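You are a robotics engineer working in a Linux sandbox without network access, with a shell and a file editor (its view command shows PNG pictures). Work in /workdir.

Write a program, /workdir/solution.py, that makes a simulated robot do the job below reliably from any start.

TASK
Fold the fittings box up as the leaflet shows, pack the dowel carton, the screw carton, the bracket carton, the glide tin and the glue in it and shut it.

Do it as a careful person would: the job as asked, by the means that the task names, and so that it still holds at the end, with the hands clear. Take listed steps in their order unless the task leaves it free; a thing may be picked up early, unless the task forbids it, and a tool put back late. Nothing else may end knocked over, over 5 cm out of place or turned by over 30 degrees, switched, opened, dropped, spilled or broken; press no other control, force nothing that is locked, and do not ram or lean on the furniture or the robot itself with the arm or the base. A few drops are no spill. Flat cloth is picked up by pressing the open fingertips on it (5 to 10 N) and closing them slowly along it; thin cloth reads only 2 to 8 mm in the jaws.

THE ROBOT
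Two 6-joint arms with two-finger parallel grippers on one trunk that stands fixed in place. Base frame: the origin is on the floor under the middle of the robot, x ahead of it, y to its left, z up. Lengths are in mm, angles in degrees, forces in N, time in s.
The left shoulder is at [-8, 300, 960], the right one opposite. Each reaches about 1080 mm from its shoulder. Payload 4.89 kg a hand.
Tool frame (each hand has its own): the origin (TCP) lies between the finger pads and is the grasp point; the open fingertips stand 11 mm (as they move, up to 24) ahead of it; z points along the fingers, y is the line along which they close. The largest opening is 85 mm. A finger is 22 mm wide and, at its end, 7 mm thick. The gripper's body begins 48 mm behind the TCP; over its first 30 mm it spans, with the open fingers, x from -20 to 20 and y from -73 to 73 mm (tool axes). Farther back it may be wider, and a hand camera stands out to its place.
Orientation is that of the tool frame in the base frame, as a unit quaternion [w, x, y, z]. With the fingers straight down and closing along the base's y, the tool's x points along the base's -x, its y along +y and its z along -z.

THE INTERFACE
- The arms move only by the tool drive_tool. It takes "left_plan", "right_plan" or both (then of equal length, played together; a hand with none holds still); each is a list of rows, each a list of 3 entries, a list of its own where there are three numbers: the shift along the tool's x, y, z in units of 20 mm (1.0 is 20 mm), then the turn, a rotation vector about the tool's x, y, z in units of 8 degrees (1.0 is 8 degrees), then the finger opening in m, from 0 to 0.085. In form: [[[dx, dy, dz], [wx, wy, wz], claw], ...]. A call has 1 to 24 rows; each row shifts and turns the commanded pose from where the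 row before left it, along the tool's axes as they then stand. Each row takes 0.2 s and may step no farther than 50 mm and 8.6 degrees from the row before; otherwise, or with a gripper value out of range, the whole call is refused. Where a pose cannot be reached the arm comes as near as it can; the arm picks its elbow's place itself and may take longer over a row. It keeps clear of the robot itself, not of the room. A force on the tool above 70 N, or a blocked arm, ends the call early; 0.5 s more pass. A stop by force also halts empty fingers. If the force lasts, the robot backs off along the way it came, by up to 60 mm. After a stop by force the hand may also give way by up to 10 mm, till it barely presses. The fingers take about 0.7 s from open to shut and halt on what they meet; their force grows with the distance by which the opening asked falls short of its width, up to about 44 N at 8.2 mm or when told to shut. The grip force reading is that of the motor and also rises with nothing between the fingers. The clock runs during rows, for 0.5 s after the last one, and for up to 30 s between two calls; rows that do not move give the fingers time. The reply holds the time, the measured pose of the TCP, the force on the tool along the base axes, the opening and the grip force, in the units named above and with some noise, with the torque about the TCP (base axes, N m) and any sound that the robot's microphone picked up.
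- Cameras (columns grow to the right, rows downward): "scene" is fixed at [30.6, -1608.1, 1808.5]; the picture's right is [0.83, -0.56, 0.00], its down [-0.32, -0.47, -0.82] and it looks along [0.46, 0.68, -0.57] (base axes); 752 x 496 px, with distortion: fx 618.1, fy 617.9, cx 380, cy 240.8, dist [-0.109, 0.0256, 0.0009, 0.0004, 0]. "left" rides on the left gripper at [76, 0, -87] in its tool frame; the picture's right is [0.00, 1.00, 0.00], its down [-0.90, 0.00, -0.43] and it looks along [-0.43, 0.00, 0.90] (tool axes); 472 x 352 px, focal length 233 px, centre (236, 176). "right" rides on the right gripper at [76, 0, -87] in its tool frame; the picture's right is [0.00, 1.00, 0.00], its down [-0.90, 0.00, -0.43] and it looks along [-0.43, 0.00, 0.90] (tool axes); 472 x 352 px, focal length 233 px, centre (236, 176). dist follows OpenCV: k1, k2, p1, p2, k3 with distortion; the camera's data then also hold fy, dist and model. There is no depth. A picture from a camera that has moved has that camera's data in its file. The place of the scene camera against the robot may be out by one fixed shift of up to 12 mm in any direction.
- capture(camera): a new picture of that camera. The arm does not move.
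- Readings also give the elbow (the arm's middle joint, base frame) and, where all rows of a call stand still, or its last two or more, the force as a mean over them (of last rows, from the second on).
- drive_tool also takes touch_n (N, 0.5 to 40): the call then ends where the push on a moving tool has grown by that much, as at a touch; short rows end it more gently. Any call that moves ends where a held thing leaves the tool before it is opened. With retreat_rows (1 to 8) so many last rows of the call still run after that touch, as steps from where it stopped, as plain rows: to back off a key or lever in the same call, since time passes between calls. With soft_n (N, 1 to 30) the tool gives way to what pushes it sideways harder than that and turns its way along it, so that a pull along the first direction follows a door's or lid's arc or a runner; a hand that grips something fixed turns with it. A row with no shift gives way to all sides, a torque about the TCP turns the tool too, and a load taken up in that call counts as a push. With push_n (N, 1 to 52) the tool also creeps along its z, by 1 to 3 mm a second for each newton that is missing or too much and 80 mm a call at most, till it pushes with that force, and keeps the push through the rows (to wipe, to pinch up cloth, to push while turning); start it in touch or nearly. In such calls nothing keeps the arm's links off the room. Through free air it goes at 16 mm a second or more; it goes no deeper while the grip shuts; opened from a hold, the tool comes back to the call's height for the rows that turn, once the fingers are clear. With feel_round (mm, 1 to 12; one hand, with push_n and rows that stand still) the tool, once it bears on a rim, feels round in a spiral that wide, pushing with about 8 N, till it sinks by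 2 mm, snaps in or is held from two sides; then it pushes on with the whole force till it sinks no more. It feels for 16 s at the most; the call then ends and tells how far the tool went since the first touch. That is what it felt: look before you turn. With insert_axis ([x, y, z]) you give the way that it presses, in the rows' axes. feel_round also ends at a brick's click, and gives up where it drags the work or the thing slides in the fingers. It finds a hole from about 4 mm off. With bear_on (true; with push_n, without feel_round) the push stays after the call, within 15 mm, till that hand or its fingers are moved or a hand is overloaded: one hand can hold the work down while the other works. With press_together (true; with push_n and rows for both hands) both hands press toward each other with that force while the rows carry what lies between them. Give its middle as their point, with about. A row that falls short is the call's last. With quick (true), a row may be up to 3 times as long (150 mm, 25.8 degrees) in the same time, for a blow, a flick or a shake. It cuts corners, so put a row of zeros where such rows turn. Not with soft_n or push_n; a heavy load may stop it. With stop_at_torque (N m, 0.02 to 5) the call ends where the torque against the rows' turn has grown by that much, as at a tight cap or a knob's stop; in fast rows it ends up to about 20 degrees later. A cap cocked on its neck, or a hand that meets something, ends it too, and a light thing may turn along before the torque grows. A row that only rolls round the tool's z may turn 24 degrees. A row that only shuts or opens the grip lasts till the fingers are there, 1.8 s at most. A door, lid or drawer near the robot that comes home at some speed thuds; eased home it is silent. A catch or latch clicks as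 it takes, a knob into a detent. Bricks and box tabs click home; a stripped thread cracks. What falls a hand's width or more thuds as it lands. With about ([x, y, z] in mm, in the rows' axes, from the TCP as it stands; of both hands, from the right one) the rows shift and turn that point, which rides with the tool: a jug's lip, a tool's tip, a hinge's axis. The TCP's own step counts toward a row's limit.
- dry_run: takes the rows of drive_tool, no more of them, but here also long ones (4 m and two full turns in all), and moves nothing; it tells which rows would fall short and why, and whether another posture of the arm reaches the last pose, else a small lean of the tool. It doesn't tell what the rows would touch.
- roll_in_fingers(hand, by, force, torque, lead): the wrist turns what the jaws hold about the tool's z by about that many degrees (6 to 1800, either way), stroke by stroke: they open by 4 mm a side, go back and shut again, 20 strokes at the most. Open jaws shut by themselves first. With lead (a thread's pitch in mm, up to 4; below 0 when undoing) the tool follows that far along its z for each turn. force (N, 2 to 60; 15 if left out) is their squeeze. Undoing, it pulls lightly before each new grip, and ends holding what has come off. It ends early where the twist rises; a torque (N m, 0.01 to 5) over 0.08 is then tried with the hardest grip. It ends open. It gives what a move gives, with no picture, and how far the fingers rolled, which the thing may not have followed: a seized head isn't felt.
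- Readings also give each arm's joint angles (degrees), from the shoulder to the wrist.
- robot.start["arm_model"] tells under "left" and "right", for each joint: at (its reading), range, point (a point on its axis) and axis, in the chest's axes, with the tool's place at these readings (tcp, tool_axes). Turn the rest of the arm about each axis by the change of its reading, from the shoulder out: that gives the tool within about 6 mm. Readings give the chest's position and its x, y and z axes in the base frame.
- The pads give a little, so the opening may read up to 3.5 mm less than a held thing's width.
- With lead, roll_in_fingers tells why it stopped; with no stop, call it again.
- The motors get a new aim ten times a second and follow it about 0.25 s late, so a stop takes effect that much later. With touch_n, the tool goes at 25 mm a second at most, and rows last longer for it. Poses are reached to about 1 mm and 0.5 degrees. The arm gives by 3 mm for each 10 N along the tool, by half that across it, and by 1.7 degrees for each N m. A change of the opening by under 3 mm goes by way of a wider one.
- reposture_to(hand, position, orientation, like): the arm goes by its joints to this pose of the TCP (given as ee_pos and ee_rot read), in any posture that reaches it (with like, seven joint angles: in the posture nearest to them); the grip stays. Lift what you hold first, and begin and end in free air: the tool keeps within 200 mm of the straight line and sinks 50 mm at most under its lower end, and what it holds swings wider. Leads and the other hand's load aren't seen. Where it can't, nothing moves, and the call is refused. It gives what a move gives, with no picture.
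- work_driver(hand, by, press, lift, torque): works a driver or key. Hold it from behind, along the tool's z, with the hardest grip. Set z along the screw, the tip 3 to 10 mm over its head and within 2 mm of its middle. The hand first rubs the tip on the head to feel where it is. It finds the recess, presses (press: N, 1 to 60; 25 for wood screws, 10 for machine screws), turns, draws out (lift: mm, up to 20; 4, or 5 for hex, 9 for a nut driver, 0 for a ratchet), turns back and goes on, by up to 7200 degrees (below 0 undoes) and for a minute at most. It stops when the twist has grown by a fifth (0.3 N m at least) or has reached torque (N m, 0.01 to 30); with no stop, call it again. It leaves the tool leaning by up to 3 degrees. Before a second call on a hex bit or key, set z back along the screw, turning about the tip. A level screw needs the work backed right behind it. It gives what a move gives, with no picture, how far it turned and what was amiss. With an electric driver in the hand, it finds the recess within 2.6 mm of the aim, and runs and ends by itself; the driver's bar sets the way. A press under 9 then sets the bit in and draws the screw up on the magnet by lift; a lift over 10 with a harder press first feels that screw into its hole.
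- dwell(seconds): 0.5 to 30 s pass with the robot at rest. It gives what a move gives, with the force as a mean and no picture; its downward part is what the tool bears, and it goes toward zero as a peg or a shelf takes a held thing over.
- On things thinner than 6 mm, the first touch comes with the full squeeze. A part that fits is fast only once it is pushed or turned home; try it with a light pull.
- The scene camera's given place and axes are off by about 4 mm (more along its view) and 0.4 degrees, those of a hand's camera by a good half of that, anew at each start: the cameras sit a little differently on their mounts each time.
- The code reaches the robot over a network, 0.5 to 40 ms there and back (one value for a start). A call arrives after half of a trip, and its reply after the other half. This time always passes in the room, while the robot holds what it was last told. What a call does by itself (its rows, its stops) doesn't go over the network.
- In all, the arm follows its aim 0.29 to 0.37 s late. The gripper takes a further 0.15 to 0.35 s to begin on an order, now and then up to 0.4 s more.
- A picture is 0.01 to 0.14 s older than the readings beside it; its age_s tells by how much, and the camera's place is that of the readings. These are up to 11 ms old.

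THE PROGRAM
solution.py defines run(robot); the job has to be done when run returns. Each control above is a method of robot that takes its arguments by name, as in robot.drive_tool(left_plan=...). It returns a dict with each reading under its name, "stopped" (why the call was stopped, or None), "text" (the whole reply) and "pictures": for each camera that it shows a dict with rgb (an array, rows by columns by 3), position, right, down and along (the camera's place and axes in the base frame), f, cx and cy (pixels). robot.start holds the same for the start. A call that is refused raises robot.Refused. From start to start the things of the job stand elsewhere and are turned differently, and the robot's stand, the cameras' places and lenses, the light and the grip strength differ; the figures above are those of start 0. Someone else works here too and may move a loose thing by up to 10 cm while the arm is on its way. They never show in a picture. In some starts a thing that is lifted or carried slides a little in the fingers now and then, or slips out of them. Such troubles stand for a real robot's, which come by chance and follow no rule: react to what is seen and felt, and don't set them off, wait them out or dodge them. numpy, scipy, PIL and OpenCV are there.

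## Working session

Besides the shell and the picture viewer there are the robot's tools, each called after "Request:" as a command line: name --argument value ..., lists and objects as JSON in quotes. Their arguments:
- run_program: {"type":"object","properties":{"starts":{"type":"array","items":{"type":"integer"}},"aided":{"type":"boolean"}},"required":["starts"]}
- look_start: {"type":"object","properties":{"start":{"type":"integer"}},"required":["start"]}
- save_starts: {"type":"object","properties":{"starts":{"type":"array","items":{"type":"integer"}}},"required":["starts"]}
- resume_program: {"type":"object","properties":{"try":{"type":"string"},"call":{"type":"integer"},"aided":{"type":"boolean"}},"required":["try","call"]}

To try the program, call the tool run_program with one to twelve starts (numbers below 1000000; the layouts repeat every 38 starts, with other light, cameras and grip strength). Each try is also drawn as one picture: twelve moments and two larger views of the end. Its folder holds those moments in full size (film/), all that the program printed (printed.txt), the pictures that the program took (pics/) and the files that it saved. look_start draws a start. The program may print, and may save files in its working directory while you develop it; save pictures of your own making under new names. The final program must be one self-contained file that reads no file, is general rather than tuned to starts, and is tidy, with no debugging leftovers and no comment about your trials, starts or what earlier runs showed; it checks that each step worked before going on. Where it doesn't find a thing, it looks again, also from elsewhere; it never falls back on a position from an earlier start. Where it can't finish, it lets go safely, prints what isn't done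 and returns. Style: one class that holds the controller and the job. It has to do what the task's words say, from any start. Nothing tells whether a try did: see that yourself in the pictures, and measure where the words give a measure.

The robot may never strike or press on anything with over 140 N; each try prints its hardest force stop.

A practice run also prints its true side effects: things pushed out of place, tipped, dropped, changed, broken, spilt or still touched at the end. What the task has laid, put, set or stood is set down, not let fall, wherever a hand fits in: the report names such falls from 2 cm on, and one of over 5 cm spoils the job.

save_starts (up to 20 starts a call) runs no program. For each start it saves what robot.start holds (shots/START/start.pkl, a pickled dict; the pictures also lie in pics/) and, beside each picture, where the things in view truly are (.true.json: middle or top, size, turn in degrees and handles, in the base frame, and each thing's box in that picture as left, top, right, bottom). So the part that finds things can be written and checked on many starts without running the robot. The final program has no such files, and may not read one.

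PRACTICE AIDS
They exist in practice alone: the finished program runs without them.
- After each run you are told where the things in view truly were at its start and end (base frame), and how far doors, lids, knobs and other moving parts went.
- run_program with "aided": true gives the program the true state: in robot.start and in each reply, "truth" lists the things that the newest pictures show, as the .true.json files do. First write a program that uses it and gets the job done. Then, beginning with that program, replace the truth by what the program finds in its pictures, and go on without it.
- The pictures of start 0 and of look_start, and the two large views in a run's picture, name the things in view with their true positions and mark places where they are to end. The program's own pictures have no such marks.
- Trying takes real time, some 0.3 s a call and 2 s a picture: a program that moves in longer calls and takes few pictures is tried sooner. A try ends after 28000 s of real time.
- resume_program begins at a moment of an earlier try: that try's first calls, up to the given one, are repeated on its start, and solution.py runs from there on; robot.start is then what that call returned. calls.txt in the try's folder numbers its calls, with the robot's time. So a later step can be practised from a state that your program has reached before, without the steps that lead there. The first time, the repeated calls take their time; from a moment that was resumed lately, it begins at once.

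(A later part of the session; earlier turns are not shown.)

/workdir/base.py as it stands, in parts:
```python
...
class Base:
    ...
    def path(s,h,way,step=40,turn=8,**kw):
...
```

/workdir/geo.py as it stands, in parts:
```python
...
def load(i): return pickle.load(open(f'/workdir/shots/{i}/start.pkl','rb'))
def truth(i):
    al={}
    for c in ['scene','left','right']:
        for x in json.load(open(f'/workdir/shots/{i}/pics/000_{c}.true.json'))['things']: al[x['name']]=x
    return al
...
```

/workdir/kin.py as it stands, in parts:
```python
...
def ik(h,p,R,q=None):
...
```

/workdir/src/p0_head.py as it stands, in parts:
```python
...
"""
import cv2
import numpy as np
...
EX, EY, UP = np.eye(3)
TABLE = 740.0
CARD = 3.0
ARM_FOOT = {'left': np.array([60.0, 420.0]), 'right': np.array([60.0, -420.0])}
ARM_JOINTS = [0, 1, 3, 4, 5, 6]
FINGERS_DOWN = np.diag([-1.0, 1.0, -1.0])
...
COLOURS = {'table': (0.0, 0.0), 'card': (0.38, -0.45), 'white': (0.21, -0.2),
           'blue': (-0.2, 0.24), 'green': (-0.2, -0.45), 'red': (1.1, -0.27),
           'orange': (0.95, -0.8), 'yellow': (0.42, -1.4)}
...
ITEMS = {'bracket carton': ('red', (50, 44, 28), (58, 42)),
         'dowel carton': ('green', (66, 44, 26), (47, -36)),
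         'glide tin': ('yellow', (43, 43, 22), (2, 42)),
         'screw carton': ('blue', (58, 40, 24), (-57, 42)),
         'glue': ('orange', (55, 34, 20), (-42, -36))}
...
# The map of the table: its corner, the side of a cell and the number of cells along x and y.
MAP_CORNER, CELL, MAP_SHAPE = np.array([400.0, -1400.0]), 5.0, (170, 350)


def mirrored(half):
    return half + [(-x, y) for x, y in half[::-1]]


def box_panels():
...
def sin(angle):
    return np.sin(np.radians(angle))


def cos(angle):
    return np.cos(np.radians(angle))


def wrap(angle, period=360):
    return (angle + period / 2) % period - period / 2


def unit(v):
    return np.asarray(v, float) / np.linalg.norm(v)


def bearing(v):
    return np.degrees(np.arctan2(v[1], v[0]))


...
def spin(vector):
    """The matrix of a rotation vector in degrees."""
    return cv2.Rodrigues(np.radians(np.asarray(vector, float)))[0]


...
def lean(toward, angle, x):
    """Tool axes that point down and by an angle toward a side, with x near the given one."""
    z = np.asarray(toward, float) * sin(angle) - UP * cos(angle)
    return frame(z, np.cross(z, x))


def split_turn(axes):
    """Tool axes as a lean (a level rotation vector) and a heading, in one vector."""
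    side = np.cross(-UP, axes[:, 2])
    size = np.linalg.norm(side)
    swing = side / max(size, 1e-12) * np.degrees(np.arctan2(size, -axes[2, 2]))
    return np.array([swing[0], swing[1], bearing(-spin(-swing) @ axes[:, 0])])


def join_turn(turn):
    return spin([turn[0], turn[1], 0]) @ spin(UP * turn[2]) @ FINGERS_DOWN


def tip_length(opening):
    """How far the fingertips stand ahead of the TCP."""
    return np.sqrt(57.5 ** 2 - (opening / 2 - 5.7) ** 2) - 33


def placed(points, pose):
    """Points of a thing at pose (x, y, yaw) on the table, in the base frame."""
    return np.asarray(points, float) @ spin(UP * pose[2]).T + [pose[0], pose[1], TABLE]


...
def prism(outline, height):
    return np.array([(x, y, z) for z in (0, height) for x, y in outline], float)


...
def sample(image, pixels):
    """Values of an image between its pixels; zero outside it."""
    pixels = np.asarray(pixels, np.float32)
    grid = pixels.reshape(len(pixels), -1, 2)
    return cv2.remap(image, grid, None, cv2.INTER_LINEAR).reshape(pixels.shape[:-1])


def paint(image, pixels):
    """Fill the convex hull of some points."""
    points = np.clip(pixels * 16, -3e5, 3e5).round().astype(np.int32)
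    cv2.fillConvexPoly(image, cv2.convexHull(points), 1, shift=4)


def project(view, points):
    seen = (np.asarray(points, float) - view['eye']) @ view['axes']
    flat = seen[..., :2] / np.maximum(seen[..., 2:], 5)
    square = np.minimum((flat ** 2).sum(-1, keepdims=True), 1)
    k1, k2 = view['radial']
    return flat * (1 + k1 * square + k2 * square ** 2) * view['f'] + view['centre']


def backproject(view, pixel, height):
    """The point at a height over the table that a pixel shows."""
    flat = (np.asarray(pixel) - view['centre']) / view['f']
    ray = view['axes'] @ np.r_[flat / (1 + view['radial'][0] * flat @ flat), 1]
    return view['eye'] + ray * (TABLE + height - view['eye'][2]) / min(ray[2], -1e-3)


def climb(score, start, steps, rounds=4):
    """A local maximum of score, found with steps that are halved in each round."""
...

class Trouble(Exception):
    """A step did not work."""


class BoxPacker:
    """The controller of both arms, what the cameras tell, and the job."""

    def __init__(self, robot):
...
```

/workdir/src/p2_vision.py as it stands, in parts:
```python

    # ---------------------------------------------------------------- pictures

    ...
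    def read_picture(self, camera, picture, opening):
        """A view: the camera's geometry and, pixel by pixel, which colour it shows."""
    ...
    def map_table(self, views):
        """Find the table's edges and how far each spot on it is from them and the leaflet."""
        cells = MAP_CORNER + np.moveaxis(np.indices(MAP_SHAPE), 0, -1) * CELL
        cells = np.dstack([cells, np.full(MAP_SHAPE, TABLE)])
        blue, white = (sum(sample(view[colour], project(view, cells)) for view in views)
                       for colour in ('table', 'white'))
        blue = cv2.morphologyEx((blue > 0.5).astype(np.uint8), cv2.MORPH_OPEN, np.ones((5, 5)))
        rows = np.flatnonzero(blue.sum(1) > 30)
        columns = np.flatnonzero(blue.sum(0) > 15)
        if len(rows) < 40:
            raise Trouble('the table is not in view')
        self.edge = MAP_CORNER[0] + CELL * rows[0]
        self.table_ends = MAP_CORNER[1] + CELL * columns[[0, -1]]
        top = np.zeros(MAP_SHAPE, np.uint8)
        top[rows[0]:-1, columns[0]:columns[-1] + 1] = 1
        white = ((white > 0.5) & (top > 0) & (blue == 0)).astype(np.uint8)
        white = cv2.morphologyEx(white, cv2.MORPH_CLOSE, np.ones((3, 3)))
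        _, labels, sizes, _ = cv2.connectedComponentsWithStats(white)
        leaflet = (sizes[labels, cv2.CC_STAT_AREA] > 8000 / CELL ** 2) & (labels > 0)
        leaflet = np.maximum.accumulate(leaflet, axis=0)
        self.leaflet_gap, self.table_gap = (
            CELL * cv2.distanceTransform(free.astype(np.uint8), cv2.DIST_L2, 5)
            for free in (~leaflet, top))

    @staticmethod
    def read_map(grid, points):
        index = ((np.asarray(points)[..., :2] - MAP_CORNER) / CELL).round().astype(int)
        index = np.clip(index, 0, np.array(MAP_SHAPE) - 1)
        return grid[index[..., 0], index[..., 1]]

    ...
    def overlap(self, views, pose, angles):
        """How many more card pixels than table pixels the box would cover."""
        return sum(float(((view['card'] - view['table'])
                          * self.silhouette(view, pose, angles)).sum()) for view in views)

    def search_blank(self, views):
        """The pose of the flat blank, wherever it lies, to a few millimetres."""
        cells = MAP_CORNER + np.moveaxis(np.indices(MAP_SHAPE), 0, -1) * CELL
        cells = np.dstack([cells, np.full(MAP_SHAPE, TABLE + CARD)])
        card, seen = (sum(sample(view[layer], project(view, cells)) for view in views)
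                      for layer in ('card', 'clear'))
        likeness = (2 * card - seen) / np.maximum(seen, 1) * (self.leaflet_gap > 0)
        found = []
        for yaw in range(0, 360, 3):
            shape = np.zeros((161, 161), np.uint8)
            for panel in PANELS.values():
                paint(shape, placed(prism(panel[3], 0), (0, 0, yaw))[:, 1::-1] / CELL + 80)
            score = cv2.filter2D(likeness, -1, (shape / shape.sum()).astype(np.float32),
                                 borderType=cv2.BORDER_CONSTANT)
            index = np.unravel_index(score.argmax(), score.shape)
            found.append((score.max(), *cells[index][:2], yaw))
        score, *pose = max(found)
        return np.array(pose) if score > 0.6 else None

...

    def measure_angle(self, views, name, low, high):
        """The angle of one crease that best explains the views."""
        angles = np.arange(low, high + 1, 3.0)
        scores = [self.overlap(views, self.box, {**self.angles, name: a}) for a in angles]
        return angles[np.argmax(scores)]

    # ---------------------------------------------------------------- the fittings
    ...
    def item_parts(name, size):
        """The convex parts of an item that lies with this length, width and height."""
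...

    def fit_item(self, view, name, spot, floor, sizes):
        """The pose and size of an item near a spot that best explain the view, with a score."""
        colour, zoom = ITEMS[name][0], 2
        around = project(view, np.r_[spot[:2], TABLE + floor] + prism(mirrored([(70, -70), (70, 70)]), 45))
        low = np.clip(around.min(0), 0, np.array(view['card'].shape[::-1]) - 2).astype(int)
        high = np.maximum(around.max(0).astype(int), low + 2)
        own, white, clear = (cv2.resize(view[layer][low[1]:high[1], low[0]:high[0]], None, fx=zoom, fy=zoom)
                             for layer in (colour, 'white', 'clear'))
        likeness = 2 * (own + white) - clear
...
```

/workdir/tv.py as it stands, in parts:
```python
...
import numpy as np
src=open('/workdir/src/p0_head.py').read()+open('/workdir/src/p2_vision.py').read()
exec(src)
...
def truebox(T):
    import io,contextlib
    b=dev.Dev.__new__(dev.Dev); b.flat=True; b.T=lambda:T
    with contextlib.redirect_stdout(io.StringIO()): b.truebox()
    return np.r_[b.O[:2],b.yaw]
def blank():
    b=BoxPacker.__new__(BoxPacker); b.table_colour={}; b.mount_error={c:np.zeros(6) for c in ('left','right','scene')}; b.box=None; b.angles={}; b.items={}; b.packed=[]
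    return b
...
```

View /workdir/v/a.png

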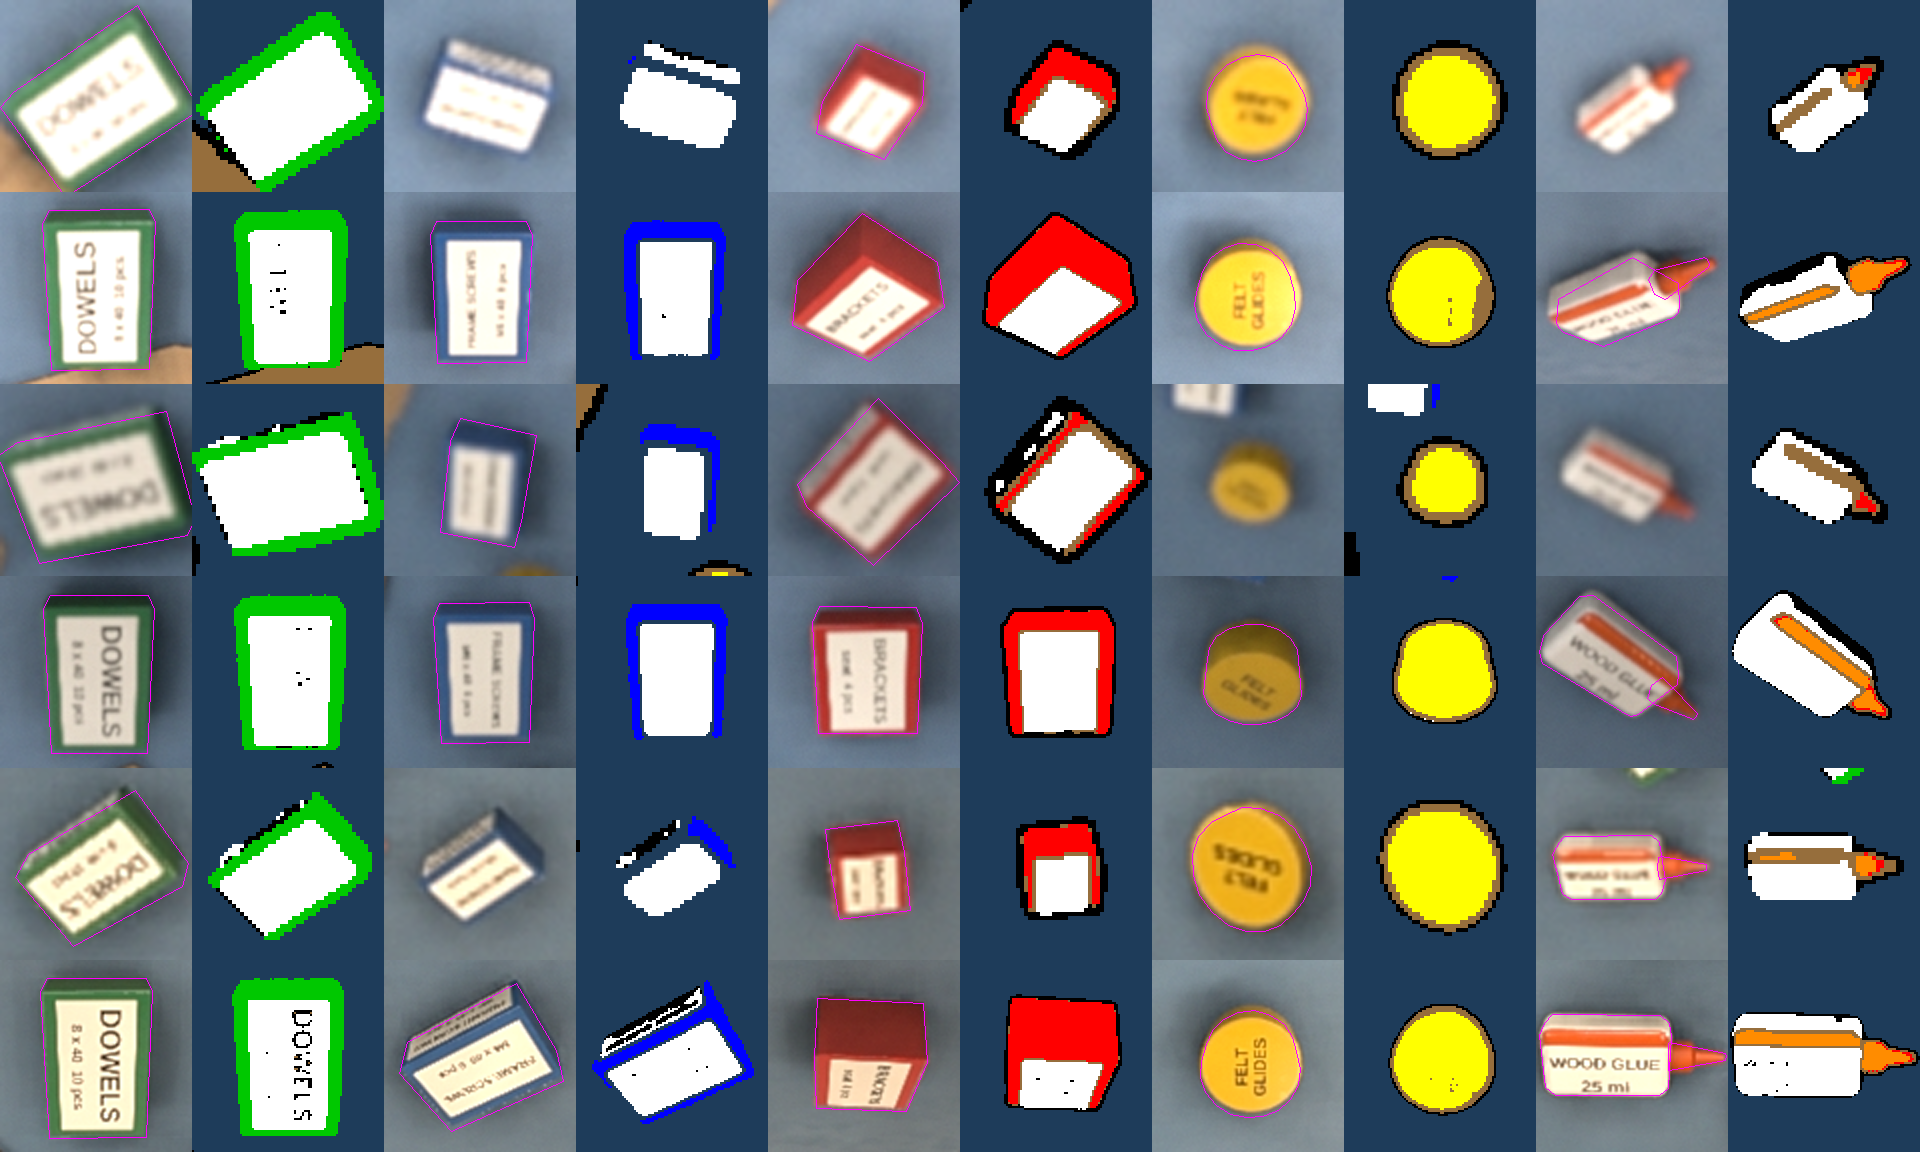

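```bash
cd /workdir/src; python3 - <<'E'
s=open('p2_vision.py').read()
a=s.index("    def fit_item(self"); 
s=s[:a]+'''    def fit_item(self, view, name, spot, floor):
        """The pose and size of an item near a spot that best explain the view, or None."""
        colour, (length, width, height), _ = ITEMS[name]
        around = project(view, placed(prism(mirrored([(70, -70), (70, 70)]), 45), (*spot[:2], 0)))
        low = np.clip(around.min(0), 0, np.array(view['card'].shape[::-1]) - 8).astype(int)
        high = np.maximum(around.max(0).astype(int), low + 8)
        layers = {layer: view[layer][low[1]:high[1], low[0]:high[0]] for layer in (*COLOURS, 'clear')}
        own, square = layers[colour], np.ones((5, 5))
        inside = cv2.morphologyEx(own + layers['white'] * (name != 'glide tin'), cv2.MORPH_CLOSE, square)
        outside = cv2.morphologyEx(layers['card'], cv2.MORPH_OPEN, square) + sum(
            layers[other] for other in COLOURS if other not in (colour, 'card', 'white'))
        likeness = cv2.GaussianBlur(inside - outside * (1 - inside), (0, 0), 1.2)
        likeness, own, clear = (cv2.resize(layer, None, fx=2, fy=2)
                                for layer in (likeness, own, layers['clear']))

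        def cover(pose):
            image = np.zeros(own.shape, np.uint8)
            for part in parts:
                paint(image, (project(view, placed(part + UP * floor, pose)) - low) * 2 + 0.5)
            return image

        def score(pose):
            return cv2.sumElems(likeness * cover(pose))[0]

        fits = []
        for size, trust in (((length, width, height), 1.0), ((length, height, width), 0.92)):
            parts = self.item_parts(name, size)
            turns = range(0, 360 if name == 'glue' else 180 if size[0] != size[1] else 1, 30)
            rough = max((climb(score, (*spot[:2], yaw), (6, 6, 10), 1) for yaw in turns),
                        key=lambda fit: fit[1])
            pose, top = climb(score, rough[0], (3, 3, 5))
            image = cover(pose)
            area = max(image.sum(), 1)
            whole = image[[0, -1]].sum() + image[:, [0, -1]].sum() == 0
            seen = whole and (clear * image).sum() > 0.85 * area and (own * image).sum() > 0.03 * area
            fits.append((top * trust, seen, {'pose': pose, 'size': size, 'floor': floor, 'match': top / area}))
        _, seen, fit = max(fits, key=lambda fit: fit[0])
        return fit if seen and fit['match'] > 0.55 else None

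    def spots(self, view, colours):
        """Where on the table the view shows patches of these colours, the largest first."""
        found = []
        for colour in colours:
            patches = cv2.morphologyEx(view[colour].astype(np.uint8), cv2.MORPH_CLOSE, np.ones((5, 5)))
            _, _, stats, middles = cv2.connectedComponentsWithStats(patches)
            for pixels, middle in zip(stats[1:, cv2.CC_STAT_AREA], middles[1:]):
                spot = backproject(view, middle, 18)
                area = pixels * ((spot - view['eye']) @ view['axes'][:, 2] / view['f'][0]) ** 2
                if (pixels > 5 and 50 < area < 9000 and self.read_map(self.table_gap, spot) > 0
                        and self.read_map(self.leaflet_gap, spot) > -30):
                    found.append((area, spot))
        return [spot for _, spot in sorted(found, key=lambda entry: -entry[0])]

    def find_item(self, view, name):
        """The item, if this view shows it from near by, on the table or in the box."""
        fits = [self.fit_item(view, name, spot, CARD * self.in_tray(spot))
                for spot in self.spots(view, [ITEMS[name][0]])[:3]
                if np.linalg.norm(spot - view['eye']) < 340]
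        return max(filter(None, fits), key=lambda fit: fit['match'], default=None)

    def in_tray(self, point):
        return bool((np.abs(self.in_box(np.r_[point[:2], 0])[:2]) < (101, 91)).all())
'''
s=s.replace('''        self.leaflet_gap, self.table_gap = (
            CELL * cv2.distanceTransform(free.astype(np.uint8), cv2.DIST_L2, 5)
            for free in (~leaflet, top))
''','''        self.leaflet_gap = distance_from(leaflet) - distance_from(~leaflet)
        self.table_gap = distance_from(top == 0)
''')
s=s.replace('''        cells = MAP_CORNER + np.moveaxis(np.indices(MAP_SHAPE), 0, -1) * CELL
        cells = np.dstack([cells, np.full(MAP_SHAPE, TABLE)])
        blue, white = (sum(sample(view[colour], project(view, cells)) for view in views)''','''        blue, white = (sum(sample(view[colour], project(view, MAP_CELLS)) for view in views)''')
s=s.replace('''        cells = MAP_CORNER + np.moveaxis(np.indices(MAP_SHAPE), 0, -1) * CELL
        cells = np.dstack([cells, np.full(MAP_SHAPE, TABLE + CARD)])
        card, seen = (sum(sample(view[layer], project(view, cells)) for view in views)''','''        card, seen = (sum(sample(view[layer], project(view, MAP_CELLS)) for view in views)''')
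s=s.replace("*cells[index][:2], yaw","*MAP_CELLS[index][:2], yaw")
s=s.replace('''    def measure_angle(self, views, name, low, high):
        """The angle of one crease that best explains the views."""
        angles = np.arange(low, high + 1, 3.0)
        scores = [self.overlap(views, self.box, {**self.angles, name: a}) for a in angles]
        return angles[np.argmax(scores)]
''','''    def measure_angle(self, views, name):
        """The angle of a crease as the views show it; the expected one where they can't tell."""
        expected = self.angles[name]
        angles = expected + np.arange(-int(expected / 4), 6) * 4.0
        scores = [self.overlap(views, self.box, {**self.angles, name: angle})
                  - 1.5 * abs(angle - expected) for angle in angles]
        return angles[np.argmax(scores)]
''')
open('p2_vision.py','w').write(s)
s=open('p0_head.py').read()
s=s.replace('''np.array([400.0, -1400.0]), 5.0, (170, 350)
''','''np.array([400.0, -1400.0]), 5.0, (170, 350)
MAP_CELLS = np.dstack([*(MAP_CORNER[:, None, None] + np.indices(MAP_SHAPE) * CELL),
                       np.full(MAP_SHAPE, TABLE)])

# How the flat blank slides: its centre of friction and the radius over which that is spread.
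BLANK_MIDDLE, BLANK_SPREAD = 70j, 165.0
''')
s=s.replace('''def project(view''','''def distance_from(cells):
    return CELL * cv2.distanceTransform((~cells).astype(np.uint8), cv2.DIST_L2, 5)


def project(view''')
s=s.replace('''class Trouble(''','''def edge_pushes():
    """Ways to push the flat blank with two fingertips, as complex numbers in box axes.

    Each has the point between the fingers, the way into the edge, the opening, the centre
    about which the blank then turns, and the turn in radians for each millimetre.
    """
    edges = [(356.5j, -1j, 85, (-48, -24, 0, 24, 48), (-14, -7, 0, 7, 14))]
    for s in (1, -1):
        edges += [(151.4 * s, -s, 85, (-56, 0, 56), (-14, 0, 14)),
                  (139 * s + 243j, -s, 64, (0,), (-14, 0, 14))]
    pushes = []
    for middle, inward, opening, offsets, slants in edges:
        for offset in offsets:
            for slant in slants:
                force = inward * np.exp(1j * np.radians(slant))
                arm = middle + 1j * inward * offset - BLANK_MIDDLE
                rate = (np.conj(arm) * force).imag / BLANK_SPREAD ** 2 + 1e-7
                pushes.append((middle + 0.55j * inward * offset, inward, opening,
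                               BLANK_MIDDLE + 1j * force / rate, rate))
    return pushes


def pushed(pose, centre, turn):
    """The pose of the blank after it has turned about a centre given in its own axes."""
    shift = np.exp(1j * np.radians(pose[..., 2])) * centre * (1 - np.exp(1j * turn))
    return pose + np.stack(np.broadcast_arrays(shift.real, shift.imag, np.degrees(turn)), -1)


def flat_points(pose, points):
    """Where complex points of the blank lie, for any number of poses."""
    points = pose[..., :1] + 1j * pose[..., 1:2] + np.exp(1j * np.radians(pose[..., 2:])) * points
    return np.stack([points.real, points.imag], -1)


class Trouble(''')
s=s.replace('''    """A step did not work."""
''','''    """A step did not work."""


class Slipped(Trouble):
    """A carried item has left the fingers."""
''')
open('p0_head.py','w').write(s)
E
cat > p1_motion.py <<'E'

    # ---------------------------------------------------------------- readings and axes

    def pose(self, hand):
        w, x, y, z = self.reading[hand + '_ee_rot']
        return (np.array(self.reading[hand + '_ee_pos'], float),
                Rotation.from_quat([x, y, z, w]).as_matrix())

    def width(self, hand):
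        return self.reading[hand + '_grip_width']

    def force(self, hand):
        return np.array(self.reading[hand + '_wrist_force'])

    def box_axes(self):
        return spin(UP * self.box[2])

    def in_box(self, point):
        return (point - np.r_[self.box[:2], TABLE]) @ self.box_axes()

    def fingertip(self, hand):
        """The point between the fingertips, in box axes."""
        position, axes = self.pose(hand)
        return self.in_box(position + axes[:, 2] * tip_length(self.width(hand)))

    def at(self, point, axes, opening=0):
        """The target that puts the fingertips at a point; point and tool axes in box axes."""
        axes = self.box_axes() @ axes
        return placed(point, self.box) - axes[:, 2] * tip_length(opening), axes, opening

    def reachable(self, hand, position, axes):
        """Whether the arm gets to a pose with its elbow still bent."""
        model = self.arm_model[hand]
        points, lines, limits, start = (np.array(model[key], float)[ARM_JOINTS]
                                        for key in ('point', 'axis', 'range', 'at'))
        joints = start.copy()
        for _ in range(40):
            turn, shift, hinges = np.eye(3), np.array(self.reading['chest position']), []
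            for point, line, angle in zip(points, lines, joints - start):
                hinges.append((turn @ point + shift, turn @ line))
                own = spin(unit(line) * angle)
                turn, shift = turn @ own, shift + turn @ (point - own @ point)
            tcp = turn @ model['tcp'] + shift
            twist = Rotation.from_matrix(axes @ np.array(model['tool_axes']) @ turn.T).as_rotvec()
            error = np.r_[position - tcp, 200 * twist]
            if np.linalg.norm(error) < 0.5:
                return joints[2] > 17
            rates = np.array([np.r_[np.cross(line, tcp - point), 200 * line] for point, line in hinges])
            change = np.degrees(rates @ np.linalg.solve(rates.T @ rates + 25 * np.eye(6), error))
            joints = np.clip(joints + change * min(1, 15 / np.abs(change).max()), *limits.T)
        return False

    # ---------------------------------------------------------------- moving

    def fill_in(self, ways, step, turn):
        """Cut the hands' ways into rows of poses. The wrist never rolls through its back."""
        traces = {hand: [] for hand in ways}
        last = {hand: (*self.aim[hand], self.claw[hand]) for hand in ways}
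        for targets in zip(*ways.values()):
            legs, count = {}, 1
            for hand, target in zip(ways, targets):
                target = [old if new is None else new for new, old in zip((*target, None, None), last[hand])]
                begin, end = (np.r_[pose[0], split_turn(pose[1])] for pose in (last[hand], target))
                count = max(count, np.linalg.norm(end[:3] - begin[:3]) / step,
                            np.linalg.norm(end[3:] - begin[3:]) / turn)
                legs[hand], last[hand] = (begin, end), target
            for hand, (begin, end) in legs.items():
                traces[hand] += [(row[:3], join_turn(row[3:]), last[hand][2])
                                 for row in np.linspace(begin, end, int(np.ceil(count - 1e-6)) + 1)[1:]]
        return traces

    def drive(self, ways, step=44, turn=8, **options):
        """Lead hands through targets (position, axes, opening). True if a touch ended it."""
        while any(ways.values()):
            traces, plans = self.fill_in(ways, step, turn), {}
            for hand, trace in traces.items():
                plans[hand + '_plan'] = []
                for position, axes, opening in trace[:24]:
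                    old_position, old_axes = self.aim[hand]
                    twist = np.degrees(Rotation.from_matrix(old_axes.T @ axes).as_rotvec())
                    plans[hand + '_plan'].append([((position - old_position) @ old_axes / 20).tolist(),
                                                  (twist / 8).tolist(), float(opening) / 1000])
                    self.aim[hand], self.claw[hand] = (position, axes), opening
            self.reading = self.robot.drive_tool(**plans, **options)
            stopped, done = self.reading['stopped'] or '', 24
            short = 'out of reach' in self.reading['text']
            if stopped or short:
                self.aim.update({hand: self.pose(hand) for hand in ways})
            if 'held thing left' in stopped:
                if self.holding:
                    raise Slipped(f'the {self.holding} slipped out of the fingers')
                done = int(re.search(r'row (\d+)', stopped).group(1)) - 1
            elif 'as much as was asked' in stopped:
                return True
            elif stopped or short:
                raise Trouble(stopped.split(';')[0] or 'a pose was out of reach')
            ways = {hand: trace[done:] for hand, trace in traces.items()}
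        return False

    def move(self, hand, way, **options):
        return self.drive({hand: way}, **options)

    def shift(self, hand, by, **options):
        return self.move(hand, [(self.aim[hand][0] + by,)], **options)

    def grip(self, hand, opening):
        self.move(hand, [(None, None, opening)] * 3)

    def trace(self, hand, points, axes, opening=0, **options):
        """Lead the fingertips through points, in box axes."""
        return self.move(hand, [self.at(point, axes, opening) for point in points], **options)

    def settle(self, hand, target):
        """Go to a target and take out the arm's small error there."""
        self.move(hand, [target])
        for _ in range(3):
            if np.linalg.norm(self.pose(hand)[0] - target[0]) < 0.4:
                break
            self.aim[hand] = self.pose(hand)
            self.move(hand, [target])

    def travel(self, hand, target, height=135):
        """Go to a target by rising to a height over the table, going across and coming down."""
        start, goal = self.aim[hand][0], target[0]
        self.move(hand, [(np.r_[start[:2], max(start[2], TABLE + height)],),
                         (np.r_[goal[:2], max(goal[2], TABLE + height)], *target[1:]), target])

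    def rest(self, hand, height=135):
        """Take a hand out of the other one's way."""
        position = (570, 230, 1030) if hand == 'left' else (620, -620, 1030)
        self.travel(hand, (np.array(position, float), FINGERS_DOWN), height)

    def wait(self, seconds):
        self.reading = self.robot.dwell(seconds=seconds)

    def hold_down(self, hand, x, y, slant, force):
        """Pin the card to the table with shut fingers that lean away from their own arm."""
        toward = EY if hand == 'left' else -EY
        axes = lean(toward, slant, -toward)
        self.travel(hand, self.at((x, y, 60), axes))
        self.settle(hand, self.at((x, y, 9 + 11 * sin(slant)), axes))
        if not self.shift(hand, -12 * UP, touch_n=3):
            raise Trouble('the card was not under the fingers')
        self.bear_down(hand, force)

    def bear_down(self, hand, force):
        """Keep pressing straight down, with no sideways push left that would drag the card."""
        options = dict(push_n=force, bear_on=True, insert_axis=(-UP @ self.aim[hand][1]).tolist())
        self.move(hand, [()] * 5, **options)
        sideways = self.force(hand) * (1, 1, 0)
        if np.linalg.norm(sideways) > 4:
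            self.move(hand, [(self.aim[hand][0] + sideways / 3.2,)] * 4, **options)

    def lift_off(self, hand):
        self.shift(hand, 110 * UP)
        self.aim[hand] = self.pose(hand)
E
sed -i 's/^import cv2$/import re\n\nimport cv2/' p0_head.py
sed -i 's/zip((\*target, None, None), last\[hand\])/zip((*target, None, None, None), last[hand])/' p1_motion.py
cat > p3_plan.py <<'E'

    # ---------------------------------------------------------------- making room

    def work_pose(self):
        """Where both arms reach all of the blank."""
        return np.array([np.clip(self.edge + 150, 740, 770), -165.0, 180.0])

    def off_work_pose(self, poses):
        error = poses - self.work_pose()
        error[..., 2] = wrap(error[..., 2])
        return np.linalg.norm(np.maximum(np.abs(error) - (10, 12, 1.5), 0) * (1, 1, 6), axis=-1)

    def plan_pushes(self, obstacles):
        """Up to three pushes (push, length) that bring the blank nearest to the work pose."""
        gap = self.leaflet_gap
        for spot in obstacles:
            gap = np.minimum(gap, np.linalg.norm(MAP_CELLS[..., :2] - spot[:2], axis=-1) - 42)
        margin = min(12, self.read_map(gap, flat_points(self.box, BLANK_RIM)).min() - 4)
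        lengths = np.r_[0:60:10, 60:120:20, 120:361:30]
        beam, best = [(0.0, self.box, [])], (5 * self.off_work_pose(self.box), [])
        for _ in range(3):
            poses, spent = np.array([b[1] for b in beam]), np.array([b[0] for b in beam])
            options = []
            for push in edge_pushes():
                point, inward, opening, centre, rate = push
                after = pushed(poses[:, None], centre, rate * lengths)
                fingers = flat_points(after, point - inward * (20 + np.array([-0.5j, 0.5j]) * (opening + 8)))
                out = fingers.mean(-2) - ARM_FOOT['right']
                reach = np.linalg.norm(out, axis=-1)
                along = np.abs(cos(bearing(out.T).T - after[..., 2] - np.angle(inward, deg=True)))
                good = ((self.read_map(gap, flat_points(after, BLANK_RIM)).min(-1) >= margin)
                        & (self.read_map(gap, fingers).min(-1) > 22) & (reach < 895 + 100 * along ** 2)
                        & (reach > 450) & (np.abs(rate * lengths) < 0.9)
                        & (flat_points(after, BLANK_MIDDLE)[..., 0, 0] > self.edge + 65))
                good = np.logical_and.accumulate(good, axis=1) & (lengths > 0)
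                cost = spent[:, None] + 60 + 0.15 * lengths + 10 * abs(rate * BLANK_SPREAD)
                off = self.off_work_pose(after)
                options += [(cost[i, j] + 0.5 * off[i, j], cost[i, j], off[i, j], after[i, j],
                             beam[i][2] + [(push, lengths[j])]) for i, j in np.argwhere(good)]
            for _, cost, off, _, plan in options:
                if cost + 5 * off < best[0]:
                    best = cost + 5 * off, plan
            cells = {}
            for _, cost, _, pose, plan in sorted(options, key=lambda option: option[0]):
                cells.setdefault(tuple((pose / (12, 25, 3)).round()), (cost, pose, plan))
            beam = list(cells.values())[:300]
            if not beam:
                break
        return best[1]

    def parking_spots(self):
        """Five spots at the right end of the table, clear of the blank's way, farthest first."""
        swept, pose = np.zeros(MAP_SHAPE, np.uint8), self.box
        paint(swept, (flat_points(pose, BLANK_RIM) - MAP_CORNER)[:, ::-1] / CELL)
        for (point, inward, _, centre, rate), length in self.plan_pushes([]):
            shape = np.r_[BLANK_RIM, point - inward * (38 + np.array([-55j, 55j]))]
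            for part in np.linspace(0, length, 8):
                outline = flat_points(pushed(pose, centre, rate * part), shape)
                paint(swept, (outline - MAP_CORNER)[:, ::-1] / CELL)
            pose = pushed(pose, centre, rate * length)
        cells = MAP_CELLS[..., :2]
        reach = np.linalg.norm(cells - ARM_FOOT['right'], axis=-1)
        room = np.minimum(distance_from(swept > 0), self.leaflet_gap - 15)
        cost = (np.maximum(reach - 880, 0) + 3 * np.maximum(75 - room, 0)
                + 3 * np.maximum(60 - self.table_gap, 0) + 0.1 * reach - 0.2 * np.minimum(room, 110))
        free = (room > 45) & (self.table_gap > 42) & (reach < 985) & (cells[..., 1] < -640)
        for spacing in (90, 84, 78):
            spots, left = [], free.copy()
            while left.any() and len(spots) < len(ITEMS):
                spots.append(cells[left][cost[left].argmin()])
                left &= np.linalg.norm(cells - spots[-1], axis=-1) >= spacing
            if len(spots) == len(ITEMS):
                return sorted(spots, key=lambda spot: spot[1])
        raise Trouble('there is no room to put the fittings aside')
E
python3 - <<'E'
s=open('/workdir/src/p0_head.py').read()
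s=s.replace('''BLANK_MIDDLE, BLANK_SPREAD = 70j, 165.0
''','''BLANK_MIDDLE, BLANK_SPREAD = 70j, 165.0
BLANK_RIM = np.array([s * x + 1j * y for s in (1, -1) for x, y in (
    (96, -198), (139, -147), (150, -126), (151, -60), (151, 0), (151, 60), (150, 126), (139, 147),
    (139, 194), (139, 243), (139, 292), (80, 357), (27, 357))])
''')
open('/workdir/src/p0_head.py','w').write(s)
E
cd /workdir; sed -i "s#^src=.*#import glob; src=''.join(open(f).read() for f in sorted(glob.glob('/workdir/src/p[0-9]_*.py')))#" tv.py
cat > tp.py <<'E'
from tv import *
import geo
ims=[]
for k in map(int,sys.argv[1:]) if len(sys.argv)>1 else range(38):
    st=geo.load(k); T=geo.truth(k); b=blank()
    b.table_colour={}
    v=b.read_picture('scene',st['pictures']['scene'],None)
    try: b.map_table([v])
    except Trouble: print(k,'no table'); continue
    b.box=truebox(T); b.edge=max(b.edge,555)
    t0=time.time(); plan=b.plan_pushes([]); t1=time.time()-t0; pose=b.box
    im=np.dstack([sample(st['pictures']['scene']['rgb'][...,c].astype(np.float32),project(v,MAP_CELLS)) for c in (2,1,0)]).astype(np.uint8)
    im[b.leaflet_gap<=0]//=2; im[b.table_gap==0]//=2; im=cv2.resize(im,None,fx=1.0,fy=1.0)
    px=lambda P:((np.asarray(P)-MAP_CORNER)[...,::-1]/CELL).round().astype(np.int32)
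    for (pt_,inw,op,c,r),L in plan:
        cv2.polylines(im,[px(flat_points(pushed(pose,c,r*np.linspace(0,L,6)),pt_)[:,0])],False,(0,0,255),1)
        pose=pushed(pose,c,r*L); cv2.polylines(im,[cv2.convexHull(px(flat_points(pose,BLANK_RIM)))],True,(0,255,255),1)
    try:
        sp=b.parking_spots()
        for s in sp: cv2.circle(im,tuple(px(s).tolist()),6,(0,255,0),1)
        rr=int(max(np.linalg.norm(s-ARM_FOOT['right']) for s in sp))
    except Trouble: rr=None
    cv2.putText(im,str(k),(5,15),0,.5,(255,255,255)); ims.append(im[:,30:])
    print(k,b.edge,b.table_ends[0],b.box.round(),'gap',b.read_map(b.leaflet_gap,flat_points(b.box,BLANK_RIM)).min().round(),[(int(p[0].real),int(p[0].imag),int(L)) for p,L in plan],'off %.0f'%b.off_work_pose(pose),rr,'%.1fs'%t1)
ims+=[ims[0]*0]*(-len(ims)%6)
cv2.imwrite('v/a.png',np.vstack([np.hstack(ims[i:i+6]) for i in range(0,len(ims),6)]))
E
python3 tp.py
```

```text
0 590.0 -1130.0 [ 774. -469.  200.] gap 43.0 [(0, 356, 300)] off 12 893 3.9s
1 590.0 -1065.0 [ 801. -495.  177.] gap 85.0 [(-13, 356, 180), (-26, 356, 150)] off 0 983 4.7s
2 555 -1075.0 [ 830. -399.  148.] gap 45.0 [(-151, -30, 100)] off 166 790 1.3s
3 555 -1400.0 [ 771. -492.  190.] gap -75.0 [] off 320 533 0.9s
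4 650.0 -1020.0 [ 815. -472.  195.] gap 126.0 [(26, 356, 180), (-13, 356, 120)] off 0 982 2.8s
5 595.0 -1125.0 [ 734. -492.  169.] gap 59.0 [(0, 356, 80), (-13, 356, 240)] off 0 905 2.8s
6 590.0 -1095.0 [ 834. -543.  190.] gap 18.0 [] off 379 873 0.0s
7 590.0 -1115.0 [ 780. -492.  137.] gap 72.0 [(-151, 30, 120), (-13, 356, 240)] off 0 880 2.4s
8 555 -1130.0 [ 849. -490.  162.] gap 45.0 [(-151, 30, 120), (-13, 356, 300)] off 0 884 2.9s
9 555 -1120.0 [ 828. -539.  176.] gap 41.0 [(-26, 356, 150), (-26, 356, 240)] off 0 672 2.1s
10 555 -1275.0 [ 769. -367.  175.] gap 96.0 [(-26, 356, 210)] off 0 533 3.1s
11 590.0 -1095.0 [ 755. -424.  179.] gap 110.0 [(0, 356, 270)] off 8 903 3.5s
12 555 -1195.0 [ 819. -539.  183.] gap 27.0 [(13, 356, 330), (-151, 30, 120)] off 0 870 2.6s
13 655.0 -1065.0 [ 790. -487.  195.] gap 132.0 [(13, 356, 330)] off 3 974 3.6s
14 555 -1125.0 [ 831. -537.  175.] gap 60.0 [(-26, 356, 150), (-26, 356, 240)] off 0 607 3.8s
15 600.0 -1125.0 [ 797. -535.  183.] gap 88.0 [(-26, 356, 100), (-13, 356, 270)] off 0 967 3.7s
16 610.0 -1110.0 [ 750. -541.  178.] gap 135.0 [(0, 356, 360)] off 4 970 3.8s
17 555 -1075.0 [ 818. -433.  192.] gap 96.0 [(0, 356, 40), (-26, 356, 240)] off 0 636 4.8s
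18 555 -1350.0 [ 808. -472.  164.] gap 109.0 [(-26, 356, 270), (-151, 30, 80)] off 0 862 3.5s
19 590.0 -1015.0 [ 834. -530.  192.] gap 46.0 [(-151, 30, 50), (13, 356, 360)] off 0 941 1.8s
20 555 -1070.0 [ 848. -437.  179.] gap -85.0 [(-151, 30, 80)] off 262 983 0.5s
21 650.0 -1060.0 [ 845. -482.  156.] gap 94.0 [(-151, 30, 100), (-13, 356, 270)] off 0 975 3.2s
22 555 -1400.0 [ 778. -465.  198.] gap inf [(13, 356, 300)] off 6 742 4.8s
23 595.0 -1135.0 [ 845. -383.  178.] gap 50.0 [(-151, 30, 60), (-13, 356, 210)] off 0 864 4.3s
24 555 -1115.0 [ 810. -505.  161.] gap 40.0 [(-151, 30, 100), (-13, 356, 300)] off 0 663 2.2s
25 555 -1400.0 [ 851. -481.  163.] gap 50.0 [(-151, 30, 80), (-26, 356, 270)] off 1 855 3.6s
26 610.0 -1130.0 [ 790. -547.  178.] gap 54.0 [(-13, 356, 180), (-26, 356, 60)] off 130 972 2.3s
27 555 -1400.0 [ 817. -477.  188.] gap -210.0 [] off 310 533 0.0s
28 555 -1070.0 [ 827. -449.  149.] gap -145.0 [(-151, -30, 30)] off 302 918 0.0s
29 660.0 -1070.0 [ 827. -504.  172.] gap 115.0 [(-26, 356, 330), (-151, 30, 20)] off 0 983 4.1s
30 600.0 -1125.0 [ 735. -515.  170.] gap 80.0 [(-26, 356, 240), (13, 356, 100)] off 0 925 3.1s
31 555 -1070.0 [ 793. -421.  182.] gap 45.0 [(-26, 356, 180), (0, 356, 80)] off 0 724 4.5s
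32 585.0 -1080.0 [ 824. -485.  161.] gap 30.0 [(-151, 0, 50), (-26, 356, 300)] off 0 948 3.4s
33 635.0 -1105.0 [ 820. -471.  176.] gap 83.0 [(-26, 356, 240), (-13, 356, 60)] off 0 965 3.7s
34 595.0 -1125.0 [ 870. -522.  143.] gap 5.0 [(-151, 0, 150), (-13, 356, 270)] off 4 930 3.6s
35 590.0 -1100.0 [ 748. -511.  200.] gap 42.0 [(26, 356, 240), (-26, 356, 100)] off 0 947 4.0s
36 650.0 -1070.0 [ 813. -457.  179.] gap 96.0 [(-26, 356, 80), (-26, 356, 210)] off 0 976 3.7s
37 585.0 -1135.0 [ 797. -472.  176.] gap 35.0 [(-26, 356, 270), (-26, 356, 40)] off 0 919 2.0s<string>:183: RuntimeWarning: overflow encountered in multiply
```

View /workdir/v/a.png

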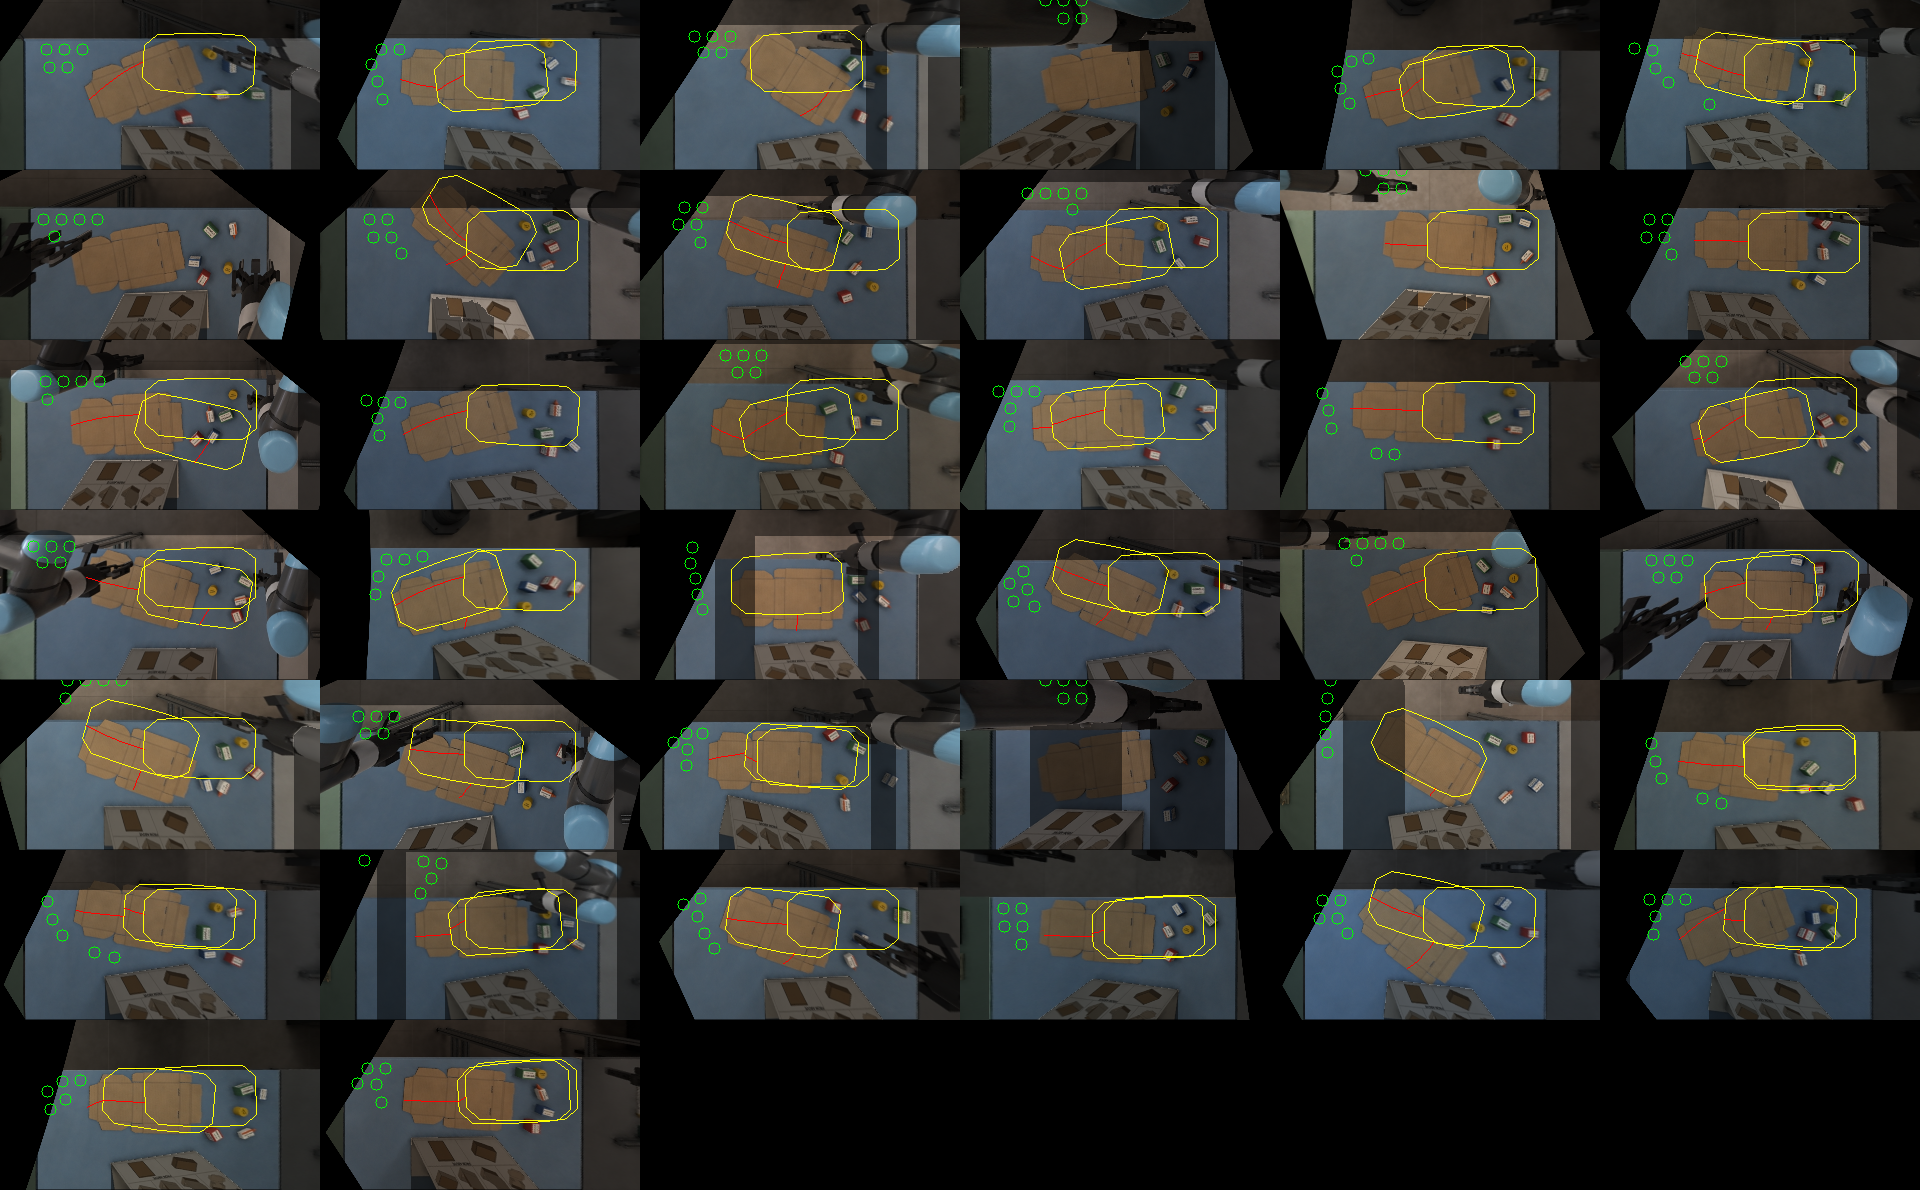

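```bash
cd /workdir; cat > /tmp/k.py <<'E'
import sys; sys.path.insert(0,'/workdir')
from kin import *
from dev import lean,sin,cos
for h,b,az in (('right',(60,-420),10),('left',(60,420),-35)):
  for z in (758,800):
    print(h,z)
    for t in (0,10,20,30,38):
        o=[]
        for rel in (0,30,-30,60,-60,90,-90):
            u=np.array([cos(az),sin(az),0]); d=np.array([cos(az+rel),sin(az+rel),0]); lo,hi=800,1100
            for _ in range(9):
                r=(lo+hi)/2; q,e=ik(h,np.r_[b,z]+r*u,lean(d,t,-d))
                if e>.5 or q[2]<17: hi=r
                else: lo=r
            o.append(int(lo))
        print(t,o)
E
python3 /tmp/k.py
```

```text
right 758
0 [916, 916, 916, 916, 916, 916, 916]
10 [958, 952, 952, 937, 937, 915, 916]
20 [994, 984, 983, 955, 954, 912, 913]
30 [1024, 1011, 1008, 971, 967, 907, 909]
38 [1042, 1028, 1022, 981, 974, 902, 905]
right 800
0 [913, 913, 913, 913, 913, 913, 913]
10 [955, 950, 950, 934, 934, 912, 913]
20 [993, 983, 982, 953, 952, 910, 911]
30 [1025, 1012, 1009, 970, 967, 905, 908]
38 [1045, 1030, 1025, 981, 975, 900, 904]
left 758
0 [916, 916, 916, 916, 916, 916, 916]
10 [958, 952, 952, 937, 937, 916, 915]
20 [994, 983, 984, 954, 955, 913, 912]
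30 [1024, 1008, 1012, 967, 971, 909, 907]
38 [1042, 1022, 1028, 974, 981, 905, 902]
left 800
0 [913, 913, 913, 913, 913, 913, 913]
10 [955, 950, 950, 934, 934, 913, 912]
20 [993, 982, 983, 952, 953, 911, 910]
30 [1025, 1009, 1012, 967, 970, 907, 905]
38 [1045, 1025, 1030, 975, 981, 904, 900]
```

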